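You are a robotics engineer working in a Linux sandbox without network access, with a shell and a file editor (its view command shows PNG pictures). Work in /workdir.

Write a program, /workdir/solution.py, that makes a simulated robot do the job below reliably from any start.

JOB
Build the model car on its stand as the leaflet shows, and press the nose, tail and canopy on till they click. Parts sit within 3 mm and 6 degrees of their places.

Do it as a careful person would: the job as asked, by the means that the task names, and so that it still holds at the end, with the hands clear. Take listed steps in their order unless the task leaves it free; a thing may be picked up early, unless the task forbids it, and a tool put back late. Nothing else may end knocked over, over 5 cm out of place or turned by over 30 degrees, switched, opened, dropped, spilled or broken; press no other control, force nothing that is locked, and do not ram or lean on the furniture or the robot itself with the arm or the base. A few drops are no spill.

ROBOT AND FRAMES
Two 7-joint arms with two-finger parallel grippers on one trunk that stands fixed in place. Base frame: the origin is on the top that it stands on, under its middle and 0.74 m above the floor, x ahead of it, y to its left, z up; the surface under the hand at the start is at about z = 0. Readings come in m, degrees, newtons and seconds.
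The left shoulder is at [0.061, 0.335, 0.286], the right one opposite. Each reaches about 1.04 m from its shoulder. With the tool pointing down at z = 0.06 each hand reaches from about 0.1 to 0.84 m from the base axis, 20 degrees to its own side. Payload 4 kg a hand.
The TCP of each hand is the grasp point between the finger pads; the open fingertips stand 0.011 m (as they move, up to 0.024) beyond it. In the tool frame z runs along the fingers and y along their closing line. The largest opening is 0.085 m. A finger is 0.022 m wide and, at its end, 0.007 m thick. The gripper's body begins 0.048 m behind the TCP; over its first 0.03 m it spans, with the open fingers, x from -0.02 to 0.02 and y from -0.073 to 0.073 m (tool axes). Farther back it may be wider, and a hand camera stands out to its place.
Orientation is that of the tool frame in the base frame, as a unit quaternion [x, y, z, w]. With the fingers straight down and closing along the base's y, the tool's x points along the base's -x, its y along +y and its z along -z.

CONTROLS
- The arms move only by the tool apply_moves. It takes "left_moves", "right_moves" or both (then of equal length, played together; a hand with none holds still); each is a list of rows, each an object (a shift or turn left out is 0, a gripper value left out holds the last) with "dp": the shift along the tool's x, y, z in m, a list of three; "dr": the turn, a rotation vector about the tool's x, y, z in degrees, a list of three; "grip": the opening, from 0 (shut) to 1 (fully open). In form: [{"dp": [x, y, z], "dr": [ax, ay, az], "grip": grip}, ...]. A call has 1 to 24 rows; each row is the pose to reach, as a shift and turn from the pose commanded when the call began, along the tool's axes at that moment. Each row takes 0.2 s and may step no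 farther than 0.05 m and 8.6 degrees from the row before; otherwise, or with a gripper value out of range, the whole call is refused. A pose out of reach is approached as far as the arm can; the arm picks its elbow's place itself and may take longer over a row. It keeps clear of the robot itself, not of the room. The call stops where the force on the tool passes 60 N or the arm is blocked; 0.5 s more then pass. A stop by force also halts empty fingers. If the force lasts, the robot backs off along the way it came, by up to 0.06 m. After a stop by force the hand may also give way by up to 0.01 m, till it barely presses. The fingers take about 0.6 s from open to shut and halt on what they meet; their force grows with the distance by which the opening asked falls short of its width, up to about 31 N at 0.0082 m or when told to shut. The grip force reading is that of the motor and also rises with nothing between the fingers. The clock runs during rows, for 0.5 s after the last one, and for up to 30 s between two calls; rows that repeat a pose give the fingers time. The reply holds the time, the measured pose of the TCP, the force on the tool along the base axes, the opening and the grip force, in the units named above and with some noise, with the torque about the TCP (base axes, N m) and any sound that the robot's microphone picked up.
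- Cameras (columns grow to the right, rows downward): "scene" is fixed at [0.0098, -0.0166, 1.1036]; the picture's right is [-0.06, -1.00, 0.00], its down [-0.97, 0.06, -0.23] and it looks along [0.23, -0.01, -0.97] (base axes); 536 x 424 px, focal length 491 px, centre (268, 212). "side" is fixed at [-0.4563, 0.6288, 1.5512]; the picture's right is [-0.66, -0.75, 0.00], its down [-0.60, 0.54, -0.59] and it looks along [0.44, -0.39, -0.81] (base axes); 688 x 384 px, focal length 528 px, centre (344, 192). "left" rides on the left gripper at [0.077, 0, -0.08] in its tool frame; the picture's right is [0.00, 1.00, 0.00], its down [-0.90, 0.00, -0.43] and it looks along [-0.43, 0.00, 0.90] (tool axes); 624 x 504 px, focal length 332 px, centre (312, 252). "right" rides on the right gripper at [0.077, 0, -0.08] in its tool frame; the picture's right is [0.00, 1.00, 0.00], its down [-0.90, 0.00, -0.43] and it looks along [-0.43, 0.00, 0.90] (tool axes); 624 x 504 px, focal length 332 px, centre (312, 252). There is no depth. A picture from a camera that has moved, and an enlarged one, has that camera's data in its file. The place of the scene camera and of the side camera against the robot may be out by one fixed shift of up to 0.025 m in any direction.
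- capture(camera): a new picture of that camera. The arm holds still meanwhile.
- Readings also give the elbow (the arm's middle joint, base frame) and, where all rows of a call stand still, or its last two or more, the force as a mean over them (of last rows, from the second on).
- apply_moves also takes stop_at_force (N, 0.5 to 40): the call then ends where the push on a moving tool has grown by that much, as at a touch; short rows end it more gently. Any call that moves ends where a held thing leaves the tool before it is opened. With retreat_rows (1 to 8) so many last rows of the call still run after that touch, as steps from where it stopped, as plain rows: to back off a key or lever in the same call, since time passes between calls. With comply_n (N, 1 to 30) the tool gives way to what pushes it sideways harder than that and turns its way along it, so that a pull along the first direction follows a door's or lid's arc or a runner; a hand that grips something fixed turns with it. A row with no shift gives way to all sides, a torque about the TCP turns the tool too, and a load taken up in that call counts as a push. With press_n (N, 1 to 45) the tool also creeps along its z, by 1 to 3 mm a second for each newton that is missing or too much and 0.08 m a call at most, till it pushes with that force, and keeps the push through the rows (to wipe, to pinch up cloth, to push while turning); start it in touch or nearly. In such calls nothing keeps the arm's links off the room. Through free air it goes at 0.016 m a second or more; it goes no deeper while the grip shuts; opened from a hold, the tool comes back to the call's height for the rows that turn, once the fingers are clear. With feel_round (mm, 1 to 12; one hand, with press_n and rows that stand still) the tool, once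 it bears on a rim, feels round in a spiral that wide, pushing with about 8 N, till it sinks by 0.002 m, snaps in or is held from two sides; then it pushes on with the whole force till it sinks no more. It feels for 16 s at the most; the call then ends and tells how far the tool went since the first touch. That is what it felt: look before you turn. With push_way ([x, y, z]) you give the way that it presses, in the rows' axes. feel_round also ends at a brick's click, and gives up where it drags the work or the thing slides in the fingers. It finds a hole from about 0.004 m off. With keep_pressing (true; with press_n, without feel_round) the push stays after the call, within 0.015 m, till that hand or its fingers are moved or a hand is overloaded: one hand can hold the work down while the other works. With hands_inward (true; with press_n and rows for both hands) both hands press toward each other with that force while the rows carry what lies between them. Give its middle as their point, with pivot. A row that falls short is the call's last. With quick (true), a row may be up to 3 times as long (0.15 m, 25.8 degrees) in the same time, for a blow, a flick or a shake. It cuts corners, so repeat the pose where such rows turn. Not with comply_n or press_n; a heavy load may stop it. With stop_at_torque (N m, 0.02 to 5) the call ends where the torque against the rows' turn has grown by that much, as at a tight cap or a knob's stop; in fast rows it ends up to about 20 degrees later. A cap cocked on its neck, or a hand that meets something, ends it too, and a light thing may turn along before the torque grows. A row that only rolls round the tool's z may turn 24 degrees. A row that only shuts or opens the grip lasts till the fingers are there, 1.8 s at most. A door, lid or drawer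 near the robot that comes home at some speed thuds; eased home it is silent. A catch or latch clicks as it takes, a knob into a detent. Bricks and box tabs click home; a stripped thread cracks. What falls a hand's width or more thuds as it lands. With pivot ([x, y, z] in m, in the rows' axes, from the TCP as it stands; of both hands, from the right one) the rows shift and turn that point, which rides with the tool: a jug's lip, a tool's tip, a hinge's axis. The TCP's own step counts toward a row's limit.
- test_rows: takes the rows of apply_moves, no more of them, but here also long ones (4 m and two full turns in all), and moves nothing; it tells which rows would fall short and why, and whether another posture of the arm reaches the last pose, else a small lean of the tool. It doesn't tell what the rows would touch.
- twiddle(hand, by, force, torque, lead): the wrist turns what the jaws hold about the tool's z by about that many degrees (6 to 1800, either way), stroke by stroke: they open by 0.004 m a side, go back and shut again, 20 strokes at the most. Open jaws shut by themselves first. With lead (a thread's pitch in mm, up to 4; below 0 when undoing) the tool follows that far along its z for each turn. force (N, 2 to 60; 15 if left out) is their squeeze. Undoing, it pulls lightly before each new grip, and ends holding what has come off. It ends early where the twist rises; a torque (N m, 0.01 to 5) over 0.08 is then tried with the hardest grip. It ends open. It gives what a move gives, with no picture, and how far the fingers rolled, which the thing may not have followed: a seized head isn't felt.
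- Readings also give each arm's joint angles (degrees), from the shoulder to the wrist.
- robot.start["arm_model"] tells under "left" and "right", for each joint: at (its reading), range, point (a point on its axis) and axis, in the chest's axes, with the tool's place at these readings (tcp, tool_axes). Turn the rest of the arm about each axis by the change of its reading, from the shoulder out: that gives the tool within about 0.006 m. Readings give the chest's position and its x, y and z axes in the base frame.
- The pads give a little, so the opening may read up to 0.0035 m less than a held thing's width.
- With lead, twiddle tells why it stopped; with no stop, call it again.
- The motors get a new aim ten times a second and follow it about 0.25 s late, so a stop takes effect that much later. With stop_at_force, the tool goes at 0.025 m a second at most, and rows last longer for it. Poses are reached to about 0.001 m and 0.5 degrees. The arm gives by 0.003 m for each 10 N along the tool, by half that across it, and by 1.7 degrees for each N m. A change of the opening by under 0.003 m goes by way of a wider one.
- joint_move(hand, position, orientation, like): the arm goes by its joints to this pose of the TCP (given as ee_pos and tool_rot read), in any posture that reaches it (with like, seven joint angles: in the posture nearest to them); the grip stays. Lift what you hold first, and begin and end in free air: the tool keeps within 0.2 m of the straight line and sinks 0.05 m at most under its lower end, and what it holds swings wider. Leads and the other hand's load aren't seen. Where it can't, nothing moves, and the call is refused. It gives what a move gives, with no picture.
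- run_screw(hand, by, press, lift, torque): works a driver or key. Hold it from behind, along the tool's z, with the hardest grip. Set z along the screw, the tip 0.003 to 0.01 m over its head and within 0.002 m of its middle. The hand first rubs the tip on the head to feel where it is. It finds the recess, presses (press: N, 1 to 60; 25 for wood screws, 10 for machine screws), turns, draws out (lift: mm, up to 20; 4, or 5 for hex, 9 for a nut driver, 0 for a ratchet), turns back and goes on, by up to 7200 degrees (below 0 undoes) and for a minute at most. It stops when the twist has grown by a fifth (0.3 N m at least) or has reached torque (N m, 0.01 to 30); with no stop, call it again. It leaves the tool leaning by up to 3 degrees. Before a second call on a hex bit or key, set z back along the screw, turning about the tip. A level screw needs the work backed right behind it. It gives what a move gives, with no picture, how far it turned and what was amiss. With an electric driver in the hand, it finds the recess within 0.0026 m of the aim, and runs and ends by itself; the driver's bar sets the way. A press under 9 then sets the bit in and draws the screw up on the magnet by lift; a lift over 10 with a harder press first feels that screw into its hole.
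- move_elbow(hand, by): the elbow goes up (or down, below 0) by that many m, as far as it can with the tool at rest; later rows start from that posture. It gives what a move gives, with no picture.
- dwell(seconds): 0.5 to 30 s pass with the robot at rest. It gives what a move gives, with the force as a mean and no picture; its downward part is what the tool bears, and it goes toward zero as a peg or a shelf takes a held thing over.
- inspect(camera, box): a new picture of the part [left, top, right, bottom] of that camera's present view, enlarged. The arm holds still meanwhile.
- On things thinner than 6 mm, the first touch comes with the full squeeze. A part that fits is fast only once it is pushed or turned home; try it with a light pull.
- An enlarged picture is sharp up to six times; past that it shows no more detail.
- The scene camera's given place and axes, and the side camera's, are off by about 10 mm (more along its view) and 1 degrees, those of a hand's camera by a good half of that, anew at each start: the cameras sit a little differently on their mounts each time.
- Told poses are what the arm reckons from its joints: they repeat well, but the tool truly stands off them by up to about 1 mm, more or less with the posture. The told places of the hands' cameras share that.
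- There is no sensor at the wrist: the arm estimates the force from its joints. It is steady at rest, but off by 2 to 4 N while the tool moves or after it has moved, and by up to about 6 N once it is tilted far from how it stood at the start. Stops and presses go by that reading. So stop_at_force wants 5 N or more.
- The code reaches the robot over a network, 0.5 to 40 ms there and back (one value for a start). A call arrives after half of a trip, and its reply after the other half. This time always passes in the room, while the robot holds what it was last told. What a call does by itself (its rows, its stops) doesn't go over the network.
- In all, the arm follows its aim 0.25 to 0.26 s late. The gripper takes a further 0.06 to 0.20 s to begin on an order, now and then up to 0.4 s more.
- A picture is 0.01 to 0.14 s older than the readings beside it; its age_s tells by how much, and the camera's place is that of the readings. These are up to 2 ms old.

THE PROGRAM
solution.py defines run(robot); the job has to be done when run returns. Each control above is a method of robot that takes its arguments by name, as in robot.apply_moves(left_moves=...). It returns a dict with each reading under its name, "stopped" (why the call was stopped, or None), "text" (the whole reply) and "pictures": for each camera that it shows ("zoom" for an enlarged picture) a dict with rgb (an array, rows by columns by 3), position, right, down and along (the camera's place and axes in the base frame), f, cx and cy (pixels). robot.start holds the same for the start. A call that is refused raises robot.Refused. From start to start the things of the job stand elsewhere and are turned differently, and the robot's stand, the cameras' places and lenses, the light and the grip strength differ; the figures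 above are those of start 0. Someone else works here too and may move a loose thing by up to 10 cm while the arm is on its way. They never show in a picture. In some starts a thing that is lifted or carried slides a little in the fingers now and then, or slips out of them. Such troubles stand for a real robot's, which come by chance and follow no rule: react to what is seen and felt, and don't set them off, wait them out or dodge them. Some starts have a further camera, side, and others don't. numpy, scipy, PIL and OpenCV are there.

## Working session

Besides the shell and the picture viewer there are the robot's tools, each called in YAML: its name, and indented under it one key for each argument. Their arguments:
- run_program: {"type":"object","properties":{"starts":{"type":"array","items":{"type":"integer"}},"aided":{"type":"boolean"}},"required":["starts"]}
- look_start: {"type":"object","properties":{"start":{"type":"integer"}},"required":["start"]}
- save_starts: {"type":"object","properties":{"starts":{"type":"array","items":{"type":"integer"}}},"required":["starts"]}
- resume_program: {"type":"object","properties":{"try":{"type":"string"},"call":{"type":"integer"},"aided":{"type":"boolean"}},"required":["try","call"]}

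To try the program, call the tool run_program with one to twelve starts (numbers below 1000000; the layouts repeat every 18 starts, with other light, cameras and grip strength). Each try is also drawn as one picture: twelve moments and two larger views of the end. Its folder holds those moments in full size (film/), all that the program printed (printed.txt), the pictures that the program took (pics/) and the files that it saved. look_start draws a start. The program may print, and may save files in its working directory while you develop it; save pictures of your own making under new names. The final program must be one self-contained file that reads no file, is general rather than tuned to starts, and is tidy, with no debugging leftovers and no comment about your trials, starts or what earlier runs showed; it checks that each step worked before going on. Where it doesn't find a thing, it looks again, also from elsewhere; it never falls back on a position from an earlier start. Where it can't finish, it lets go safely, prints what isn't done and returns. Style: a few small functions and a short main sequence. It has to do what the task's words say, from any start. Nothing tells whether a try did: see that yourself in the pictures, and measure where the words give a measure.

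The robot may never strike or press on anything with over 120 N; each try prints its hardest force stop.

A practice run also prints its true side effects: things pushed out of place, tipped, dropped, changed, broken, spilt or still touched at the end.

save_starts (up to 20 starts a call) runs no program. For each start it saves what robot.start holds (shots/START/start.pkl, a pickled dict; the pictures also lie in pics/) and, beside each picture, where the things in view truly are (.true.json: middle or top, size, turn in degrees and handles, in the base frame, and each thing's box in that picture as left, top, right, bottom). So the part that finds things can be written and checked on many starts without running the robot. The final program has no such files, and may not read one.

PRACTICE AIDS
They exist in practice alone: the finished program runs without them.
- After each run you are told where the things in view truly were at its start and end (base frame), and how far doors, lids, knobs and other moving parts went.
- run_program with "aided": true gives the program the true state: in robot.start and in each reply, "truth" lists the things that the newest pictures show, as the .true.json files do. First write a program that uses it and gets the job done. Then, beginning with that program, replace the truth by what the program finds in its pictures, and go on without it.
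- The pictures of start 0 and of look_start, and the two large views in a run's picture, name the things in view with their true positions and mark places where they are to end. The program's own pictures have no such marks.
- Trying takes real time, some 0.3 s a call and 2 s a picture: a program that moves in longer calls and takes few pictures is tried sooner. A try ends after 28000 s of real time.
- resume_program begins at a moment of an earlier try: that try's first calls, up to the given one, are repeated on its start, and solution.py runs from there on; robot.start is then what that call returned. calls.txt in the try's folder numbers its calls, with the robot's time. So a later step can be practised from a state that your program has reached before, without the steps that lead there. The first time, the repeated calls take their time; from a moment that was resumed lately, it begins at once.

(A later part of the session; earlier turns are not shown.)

run_program:
  starts: [145,147,148,151,152,153]

```text
start 145: the program ran to its end; ended at 824 s after 420 calls; force stops 0; side effects: none; picture: runs/049_start145/film.png
truly, at the start (base frame, m): wheel set middle [0.425, 0.311, 0.029], turned -90.0 degrees; model seat middle [0.414, 0.232, 0.027], turned -123.0 degrees; side panel middle [0.362, -0.195, 0.03], turned 0.0 degrees; wheel set middle [0.288, 0.47, 0.018], turned 62.0 degrees; model seat middle [0.377, 0.387, 0.015], turned 167.0 degrees; side panel middle [0.436, -0.025, 0.03], turned 163.0 degrees; battery block middle [0.451, 0.373, 0.012], turned 57.0 degrees; cabin floor middle [0.431, 0.122, 0.02], turned -170.0 degrees; dashboard middle [0.327, 0.202, 0.022], turned 14.0 degrees; rear wing middle [0.41, -0.348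, 0.021], turned -170.0 degrees; car nose middle [0.176, -0.135, 0.026], turned 19.0 degrees; car tail middle [0.182, -0.281, 0.029], turned 178.0 degrees; canopy middle [0.214, -0.419, 0.025], turned 84.0 degrees; green t-shirt middle [0.627, 0.329, 0.046], its own corners (two of the hem, then the upper outer ends) [[0.725, 0.286, 0.002], [0.693, 0.305, 0.002], [0.724, 0.369, 0.031], [0.723, 0.355, 0.004]], the middle of its top edge [0.568, 0.35, 0.079], 13% lying open; chassis stand middle [0.305, -0.045, 0.04], turned -90.0 degrees; car leaflet middle [0.634, -0.008, 0.133], turned -90.0 degrees
truly, at the end (base frame, m): wheel set middle [0.305, 0.026, 0.046], turned 89.0 degrees; model seat middle [0.293, -0.032, 0.073], turned -90.0 degrees; side panel middle [0.267, -0.045, 0.058], turned -90.0 degrees; wheel set middle [0.305, -0.117, 0.046], turned 90.0 degrees; model seat middle [0.316, -0.032, 0.073], turned -90.0 degrees; side panel middle [0.343, -0.046, 0.058], turned 90.0 degrees; battery block middle [0.305, -0.046, 0.045], turned -90.0 degrees; cabin floor middle [0.305, -0.045, 0.058], turned -90.0 degrees; dashboard middle [0.305, -0.075, 0.068], turned -90.0 degrees; rear wing middle [0.305, 0.048, 0.084], turned -90.0 degrees; car nose middle [0.305, -0.125, 0.058], turned -90.0 degrees; car tail middle [0.305, 0.033, 0.061], turned -90.0 degrees; canopy middle [0.305, -0.046, 0.083], turned -90.0 degrees; green t-shirt middle [0.627, 0.329, 0.046], its own corners (two of the hem, then the upper outer ends) [[0.725, 0.286, 0.002], [0.693, 0.305, 0.002], [0.724, 0.369, 0.031], [0.723, 0.355, 0.004]], the middle of its top edge [0.568, 0.35, 0.079], 13% lying open; orange t-shirt middle [0.615, -0.402, 0.044], its own corners (two of the hem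, then the upper outer ends) [[0.521, -0.41, 0.003], [0.625, -0.383, 0.002], [0.534, -0.531, 0.012], [0.546, -0.343, 0.001]], the middle of its top edge [0.725, -0.434, 0.004], 12% lying open
Setback: something is in the way of the wheel set.
The car is built.

start 147: the program ran to its end; ended at 1017 s after 523 calls; force stops 0; side effects: none; picture: runs/049_start147/film.png
truly, at the start (base frame, m): wheel set middle [0.152, 0.374, 0.018], turned 165.0 degrees; model seat middle [0.139, 0.275, 0.015], turned 1.0 degrees; side panel middle [0.154, -0.052, 0.018], turned -53.0 degrees; wheel set middle [0.344, 0.341, 0.03], turned -167.0 degrees; model seat middle [0.147, 0.034, 0.015], turned -76.0 degrees; side panel middle [0.466, 0.121, 0.03], turned -94.0 degrees; battery block middle [0.359, 0.175, 0.017], turned -180.0 degrees; cabin floor middle [0.259, 0.353, 0.02], turned 103.0 degrees; dashboard middle [0.134, 0.198, 0.01], turned -164.0 degrees; rear wing middle [0.453, -0.327, 0.021], turned -80.0 degrees; car nose middle [0.368, -0.42, 0.026], turned 138.0 degrees; car tail middle [0.346, -0.212, 0.033], turned 167.0 degrees; canopy middle [0.21, -0.279, 0.027], turned -24.0 degrees; car leaflet middle [0.619, -0.019, 0.133], turned -91.0 degrees; coupe board middle [0.345, 0.005, 0.008], turned -90.0 degrees; chassis stand middle [0.305, 0.005, 0.04], turned -90.0 degrees
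truly, at the end (base frame, m): wheel set middle [0.304, 0.077, 0.046], turned 90.0 degrees; model seat middle [0.293, 0.018, 0.073], turned -90.0 degrees; side panel middle [0.267, 0.005, 0.058], turned -90.0 degrees; wheel set middle [0.305, -0.067, 0.046], turned 90.0 degrees; model seat middle [0.316, 0.018, 0.073], turned -90.0 degrees; side panel middle [0.343, 0.005, 0.058], turned 90.0 degrees; battery block middle [0.305, 0.006, 0.045], turned 90.0 degrees; cabin floor middle [0.305, 0.005, 0.058], turned -90.0 degrees; dashboard middle [0.305, -0.025, 0.068], turned -90.0 degrees; rear wing middle [0.305, 0.099, 0.084], turned -90.0 degrees; car nose middle [0.305, -0.074, 0.058], turned -90.0 degrees; car tail middle [0.305, 0.084, 0.061], turned -90.0 degrees; canopy middle [0.305, 0.005, 0.083], turned -90.0 degrees; green t-shirt middle [0.627, 0.379, 0.046], its own corners (two of the hem, then the upper outer ends) [[0.725, 0.336, 0.002], [0.693, 0.355, 0.002], [0.724, 0.419, 0.031], [0.723, 0.405, 0.004]], the middle of its top edge [0.568, 0.4, 0.079], 13% lying open; orange t-shirt middle [0.615, -0.352, 0.044], its own corners (two of the hem, then the upper outer ends) [[0.521, -0.36, 0.003], [0.625, -0.333, 0.002], [0.534, -0.481, 0.012], [0.546, -0.293, 0.001]], the middle of its top edge [0.725, -0.384, 0.004], 12% lying open
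Setback: the battery block lies otherwise.
Setback: the left arm refused: it found no way there; nothing moved.
Setback: the left arm refused: it found no way there; nothing moved.
The car is built.

start 148: the program ran to its end; ended at 897 s after 455 calls; force stops 0; side effects: none; picture: runs/049_start148/film.png
truly, at the start (base frame, m): wheel set middle [0.419, 0.253, 0.018], turned -38.0 degrees; model seat middle [0.4, 0.006, 0.027], turned 109.0 degrees; side panel middle [0.322, -0.01, 0.03], turned -19.0 degrees; wheel set middle [0.205, -0.098, 0.03], turned -177.0 degrees; model seat middle [0.32, 0.119, 0.027], turned 146.0 degrees; side panel middle [0.162, -0.406, 0.024], turned 45.0 degrees; battery block middle [0.116, -0.098, 0.005], turned -49.0 degrees; cabin floor middle [0.26, 0.214, 0.018], turned 109.0 degrees; dashboard middle [0.341, 0.2, 0.022], turned 171.0 degrees; rear wing middle [0.444, -0.252, 0.021], turned 103.0 degrees; car nose middle [0.443, -0.578, 0.03], turned -174.0 degrees; car tail middle [0.389, -0.454, 0.033], turned -90.0 degrees; canopy middle [0.28, -0.403, 0.027], turned -120.0 degrees; orange t-shirt middle [0.615, -0.552, 0.044], its own corners (two of the hem, then the upper outer ends) [[0.521, -0.56, 0.003], [0.625, -0.533, 0.002], [0.534, -0.681, 0.012], [0.546, -0.493, 0.001]], the middle of its top edge [0.725, -0.584, 0.004], 12% lying open; car leaflet middle [0.629, -0.202, 0.133], turned -91.0 degrees; green t-shirt middle [0.627, 0.179, 0.046], its own corners (two of the hem, then the upper outer ends) [[0.725, 0.136, 0.002], [0.693, 0.155, 0.002], [0.724, 0.219, 0.031], [0.723, 0.205, 0.004]], the middle of its top edge [0.568, 0.2, 0.079], 13% lying open
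truly, at the end (base frame, m): wheel set middle [0.305, -0.123, 0.046], turned -90.0 degrees; model seat middle [0.317, -0.182, 0.073], turned -90.0 degrees; side panel middle [0.343, -0.195, 0.058], turned 90.0 degrees; wheel set middle [0.305, -0.267, 0.046], turned 90.0 degrees; model seat middle [0.294, -0.182, 0.073], turned -91.0 degrees; side panel middle [0.267, -0.195, 0.058], turned -90.0 degrees; battery block middle [0.305, -0.195, 0.045], turned -90.0 degrees; cabin floor middle [0.305, -0.195, 0.058], turned -90.0 degrees; dashboard middle [0.305, -0.225, 0.068], turned -90.0 degrees; rear wing middle [0.305, -0.101, 0.084], turned -90.0 degrees; car nose middle [0.305, -0.274, 0.058], turned -90.0 degrees; car tail middle [0.305, -0.116, 0.061], turned -90.0 degrees; canopy middle [0.305, -0.195, 0.083], turned -90.0 degrees; green t-shirt middle [0.627, 0.179, 0.046], its own corners (two of the hem, then the upper outer ends) [[0.725, 0.136, 0.002], [0.693, 0.155, 0.002], [0.724, 0.219, 0.031], [0.723, 0.205, 0.004]], the middle of its top edge [0.568, 0.2, 0.079], 13% lying open; orange t-shirt middle [0.615, -0.552, 0.044], its own corners (two of the hem, then the upper outer ends) [[0.521, -0.56, 0.003], [0.625, -0.533, 0.002], [0.534, -0.681, 0.012], [0.546, -0.493, 0.001]], the middle of its top edge [0.725, -0.584, 0.004], 12% lying open
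Setback: the seat was not caught.
The car is built.

start 151: the program ran to its end; ended at 840 s after 434 calls; force stops 0; side effects: none; picture: runs/049_start151/film.png
truly, at the start (base frame, m): wheel set middle [0.48, 0.398, 0.024], turned -12.0 degrees; model seat middle [0.359, 0.219, 0.027], turned 111.0 degrees; side panel middle [0.474, 0.075, 0.03], turned -115.0 degrees; wheel set middle [0.331, 0.305, 0.03], turned -96.0 degrees; model seat middle [0.409, 0.339, 0.027], turned 153.0 degrees; side panel middle [0.434, 0.249, 0.03], turned -109.0 degrees; battery block middle [0.177, 0.061, 0.012], turned -49.0 degrees; cabin floor middle [0.293, 0.438, 0.015], turned 136.0 degrees; dashboard middle [0.134, 0.231, 0.01], turned 172.0 degrees; rear wing middle [0.359, -0.322, 0.021], turned 58.0 degrees; car nose middle [0.375, -0.231, 0.03], turned -104.0 degrees; car tail middle [0.181, -0.09, 0.029], turned -169.0 degrees; canopy middle [0.177, -0.295, 0.024], turned 24.0 degrees; car leaflet middle [0.634, 0.018, 0.133], turned -90.0 degrees; chassis stand middle [0.305, 0.005, 0.04], turned -90.0 degrees; coupe board middle [0.345, 0.005, 0.008], turned -90.0 degrees
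truly, at the end (base frame, m): wheel set middle [0.305, -0.068, 0.046], turned 90.0 degrees; model seat middle [0.293, 0.018, 0.073], turned -90.0 degrees; side panel middle [0.343, 0.004, 0.058], turned 90.0 degrees; wheel set middle [0.305, 0.077, 0.046], turned -90.0 degrees; model seat middle [0.316, 0.018, 0.073], turned -90.0 degrees; side panel middle [0.267, 0.004, 0.058], turned -90.0 degrees; battery block middle [0.305, 0.004, 0.045], turned 90.0 degrees; cabin floor middle [0.305, 0.004, 0.058], turned -90.0 degrees; dashboard middle [0.305, -0.026, 0.068], turned -89.0 degrees; rear wing middle [0.305, 0.098, 0.084], turned 90.0 degrees; car nose middle [0.305, -0.075, 0.058], turned -90.0 degrees; car tail middle [0.305, 0.083, 0.061], turned -90.0 degrees; canopy middle [0.305, 0.004, 0.083], turned -90.0 degrees; green t-shirt middle [0.626, 0.379, 0.046], its own corners (two of the hem, then the upper outer ends) [[0.725, 0.337, 0.002], [0.693, 0.355, 0.002], [0.723, 0.419, 0.031], [0.722, 0.405, 0.004]], the middle of its top edge [0.568, 0.401, 0.079], 13% lying open; orange t-shirt middle [0.615, -0.352, 0.044], its own corners (two of the hem, then the upper outer ends) [[0.521, -0.36, 0.003], [0.626, -0.333, 0.002], [0.534, -0.481, 0.012], [0.546, -0.292, 0.001]], the middle of its top edge [0.725, -0.384, 0.004], 12% lying open
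Setback: the cabin floor slipped out of the fingers.
The car is built.

start 152: the program ran to its end; ended at 999 s after 501 calls; force stops 0; side effects: none; picture: runs/049_start152/film.png
truly, at the start (base frame, m): wheel set middle [0.408, 0.342, 0.03], turned 77.0 degrees; model seat middle [0.349, -0.106, 0.027], turned -108.0 degrees; side panel middle [0.384, 0.076, 0.03], turned -31.0 degrees; wheel set middle [0.091, 0.2, 0.018], turned 125.0 degrees; model seat middle [0.416, -0.061, 0.027], turned 145.0 degrees; side panel middle [0.106, 0.024, 0.018], turned -80.0 degrees; battery block middle [0.383, 0.202, 0.017], turned 66.0 degrees; cabin floor middle [0.261, 0.239, 0.02], turned -23.0 degrees; dashboard middle [0.276, 0.366, 0.018], turned -173.0 degrees; rear wing middle [0.387, -0.342, 0.021], turned -175.0 degrees; car nose middle [0.279, -0.23, 0.03], turned -1.0 degrees; car tail middle [0.37, -0.255, 0.033], turned -90.0 degrees; canopy middle [0.286, -0.449, 0.026], turned 153.0 degrees; car leaflet middle [0.563, -0.037, 0.133], turned -89.0 degrees; orange t-shirt middle [0.565, -0.402, 0.044], its own corners (two of the hem, then the upper outer ends) [[0.471, -0.41, 0.003], [0.575, -0.383, 0.002], [0.484, -0.531, 0.012], [0.496, -0.343, 0.001]], the middle of its top edge [0.675, -0.434, 0.004], 12% lying open; green t-shirt middle [0.577, 0.329, 0.046], its own corners (two of the hem, then the upper outer ends) [[0.675, 0.286, 0.002], [0.643, 0.305, 0.002], [0.674, 0.369, 0.031], [0.673, 0.355, 0.004]], the middle of its top edge [0.518, 0.35, 0.079], 13% lying open
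truly, at the end (base frame, m): wheel set middle [0.255, -0.116, 0.046], turned -90.0 degrees; model seat middle [0.266, -0.031, 0.073], turned -90.0 degrees; side panel middle [0.293, -0.044, 0.058], turned 90.0 degrees; wheel set middle [0.255, 0.028, 0.046], turned -90.0 degrees; model seat middle [0.244, -0.031, 0.073], turned -90.0 degrees; side panel middle [0.217, -0.044, 0.058], turned -90.0 degrees; battery block middle [0.255, -0.044, 0.045], turned 90.0 degrees; cabin floor middle [0.255, -0.044, 0.058], turned -90.0 degrees; dashboard middle [0.255, -0.074, 0.068], turned -90.0 degrees; rear wing middle [0.255, 0.05, 0.084], turned 90.0 degrees; car nose middle [0.255, -0.123, 0.058], turned -90.0 degrees; car tail middle [0.255, 0.035, 0.061], turned -90.0 degrees; canopy middle [0.255, -0.044, 0.083], turned -90.0 degrees; green t-shirt middle [0.577, 0.329, 0.046], its own corners (two of the hem, then the upper outer ends) [[0.675, 0.286, 0.002], [0.643, 0.305, 0.002], [0.674, 0.369, 0.031], [0.673, 0.355, 0.004]], the middle of its top edge [0.518, 0.35, 0.079], 13% lying open; orange t-shirt middle [0.565, -0.402, 0.044], its own corners (two of the hem, then the upper outer ends) [[0.471, -0.41, 0.003], [0.575, -0.383, 0.002], [0.484, -0.531, 0.012], [0.496, -0.343, 0.001]], the middle of its top edge [0.675, -0.434, 0.004], 12% lying open
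Setback: the wheel set slipped out of the fingers.
Setback: the wheel set does not sit in its place.
Setback: the cabin floor is no longer there.
The car is built.

start 153: the program ran to its end; ended at 942 s after 480 calls; force stops 0; side effects: none; picture: runs/049_start153/film.png
truly, at the start (base frame, m): wheel set middle [0.48, 0.376, 0.024], turned -13.0 degrees; model seat middle [0.398, -0.087, 0.027], turned 34.0 degrees; side panel middle [0.264, 0.304, 0.03], turned 85.0 degrees; wheel set middle [0.144, 0.228, 0.018], turned -121.0 degrees; model seat middle [0.159, 0.149, 0.015], turned 58.0 degrees; side panel middle [0.466, -0.022, 0.03], turned 88.0 degrees; battery block middle [0.329, 0.377, 0.011], turned 93.0 degrees; cabin floor middle [0.181, 0.348, 0.017], turned -24.0 degrees; dashboard middle [0.181, 0.071, 0.018], turned 110.0 degrees; rear wing middle [0.146, -0.248, 0.009], turned 152.0 degrees; car nose middle [0.422, -0.343, 0.03], turned 73.0 degrees; car tail middle [0.409, -0.235, 0.033], turned -168.0 degrees; canopy middle [0.339, -0.47, 0.023], turned 156.0 degrees; car leaflet middle [0.622, -0.056, 0.133], turned -92.0 degrees; chassis stand middle [0.305, -0.045, 0.04], turned -90.0 degrees; coupe board middle [0.345, -0.045, 0.008], turned -90.0 degrees
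truly, at the end (base frame, m): wheel set middle [0.305, -0.117, 0.046], turned 90.0 degrees; model seat middle [0.317, -0.032, 0.073], turned -90.0 degrees; side panel middle [0.267, -0.045, 0.058], turned -90.0 degrees; wheel set middle [0.304, 0.027, 0.046], turned -90.0 degrees; model seat middle [0.294, -0.032, 0.073], turned -90.0 degrees; side panel middle [0.343, -0.045, 0.058], turned 90.0 degrees; battery block middle [0.305, -0.045, 0.045], turned 90.0 degrees; cabin floor middle [0.305, -0.045, 0.058], turned -90.0 degrees; dashboard middle [0.306, -0.075, 0.068], turned -90.0 degrees; rear wing middle [0.305, 0.048, 0.084], turned 90.0 degrees; car nose middle [0.305, -0.124, 0.058], turned -90.0 degrees; car tail middle [0.305, 0.034, 0.061], turned -90.0 degrees; canopy middle [0.305, -0.045, 0.083], turned -90.0 degrees; green t-shirt middle [0.627, 0.329, 0.046], its own corners (two of the hem, then the upper outer ends) [[0.725, 0.286, 0.002], [0.693, 0.305, 0.002], [0.724, 0.369, 0.031], [0.723, 0.355, 0.004]], the middle of its top edge [0.568, 0.35, 0.079], 13% lying open; orange t-shirt middle [0.615, -0.402, 0.044], its own corners (two of the hem, then the upper outer ends) [[0.521, -0.41, 0.003], [0.625, -0.383, 0.002], [0.534, -0.531, 0.012], [0.546, -0.343, 0.001]], the middle of its top edge [0.725, -0.434, 0.004], 12% lying open
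Setback: the side panel slipped out of the fingers.
The car is built.
```

```bash
cd /workdir && cmp solution.py runs/049_start153/solution.py && cmp solution.py runs/048_start138/solution.py && echo same; cat runs/04[89]_start*/printed.txt | sed -E 's/the (wheel set|side panel|rear wing|tail|seat|cabin floor|battery block|nose|canopy|dashboard)/PART/' | sort | uniq -c; echo tries with slips: $(grep -l slipped runs/04[89]_start*/printed.txt | wc -l); grep -nE 'open\(|pickle|truth|imwrite|\.save\(' solution.py
```

```text
same
      1 Setback: PART does not sit in its place.
      2 Setback: PART is no longer there.
      2 Setback: PART lies otherwise.
     14 Setback: PART slipped out of the fingers.
      6 Setback: PART was not caught.
      1 Setback: something is in the way of PART.
      4 Setback: the left arm refused: it found no way there; nothing moved.
     18 The car is built.
tries with slips: 9
```

View /workdir/runs/049_start152/film.png

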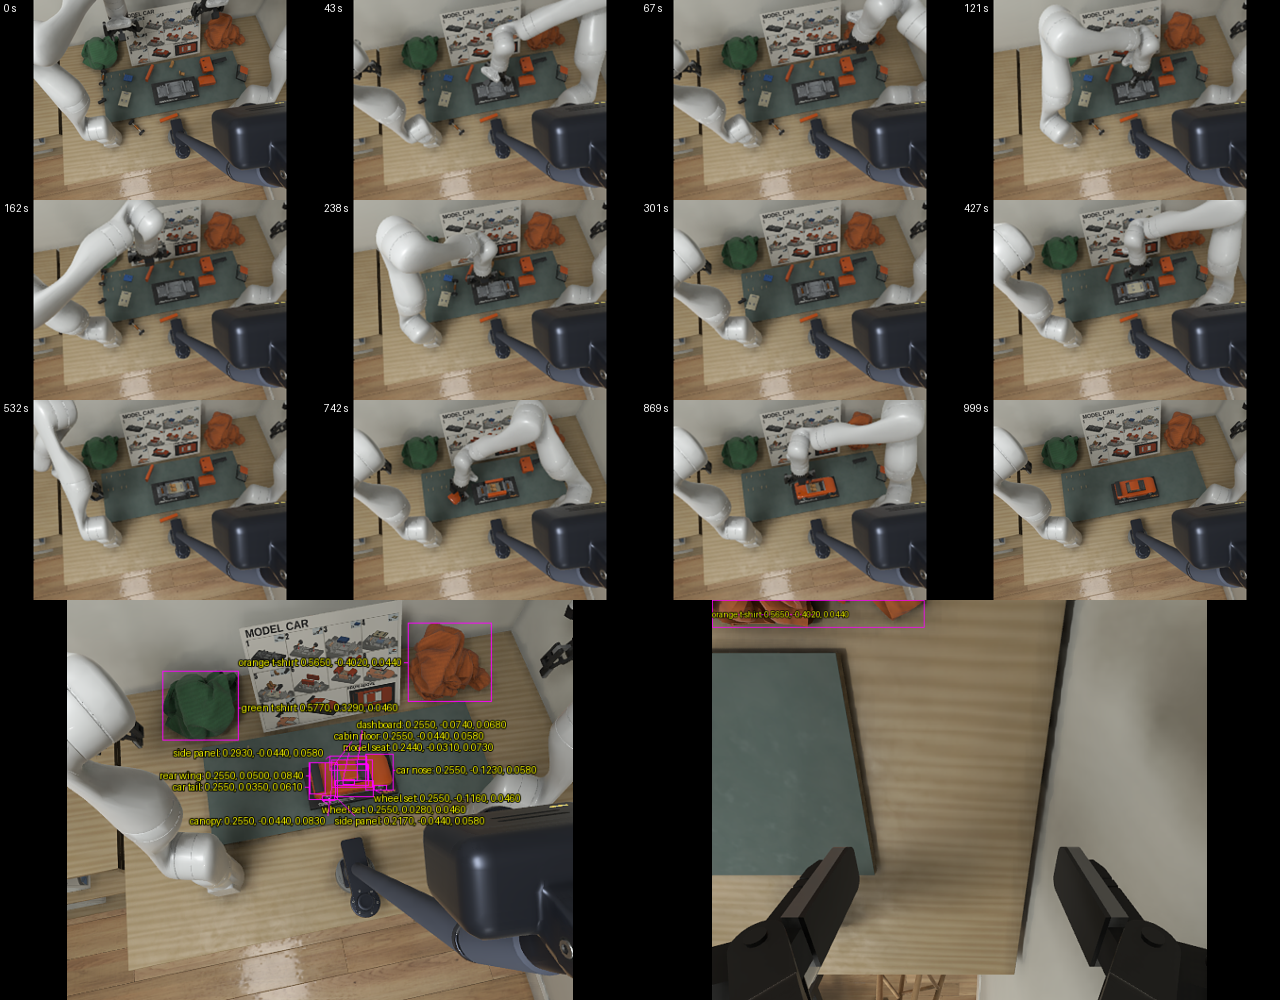

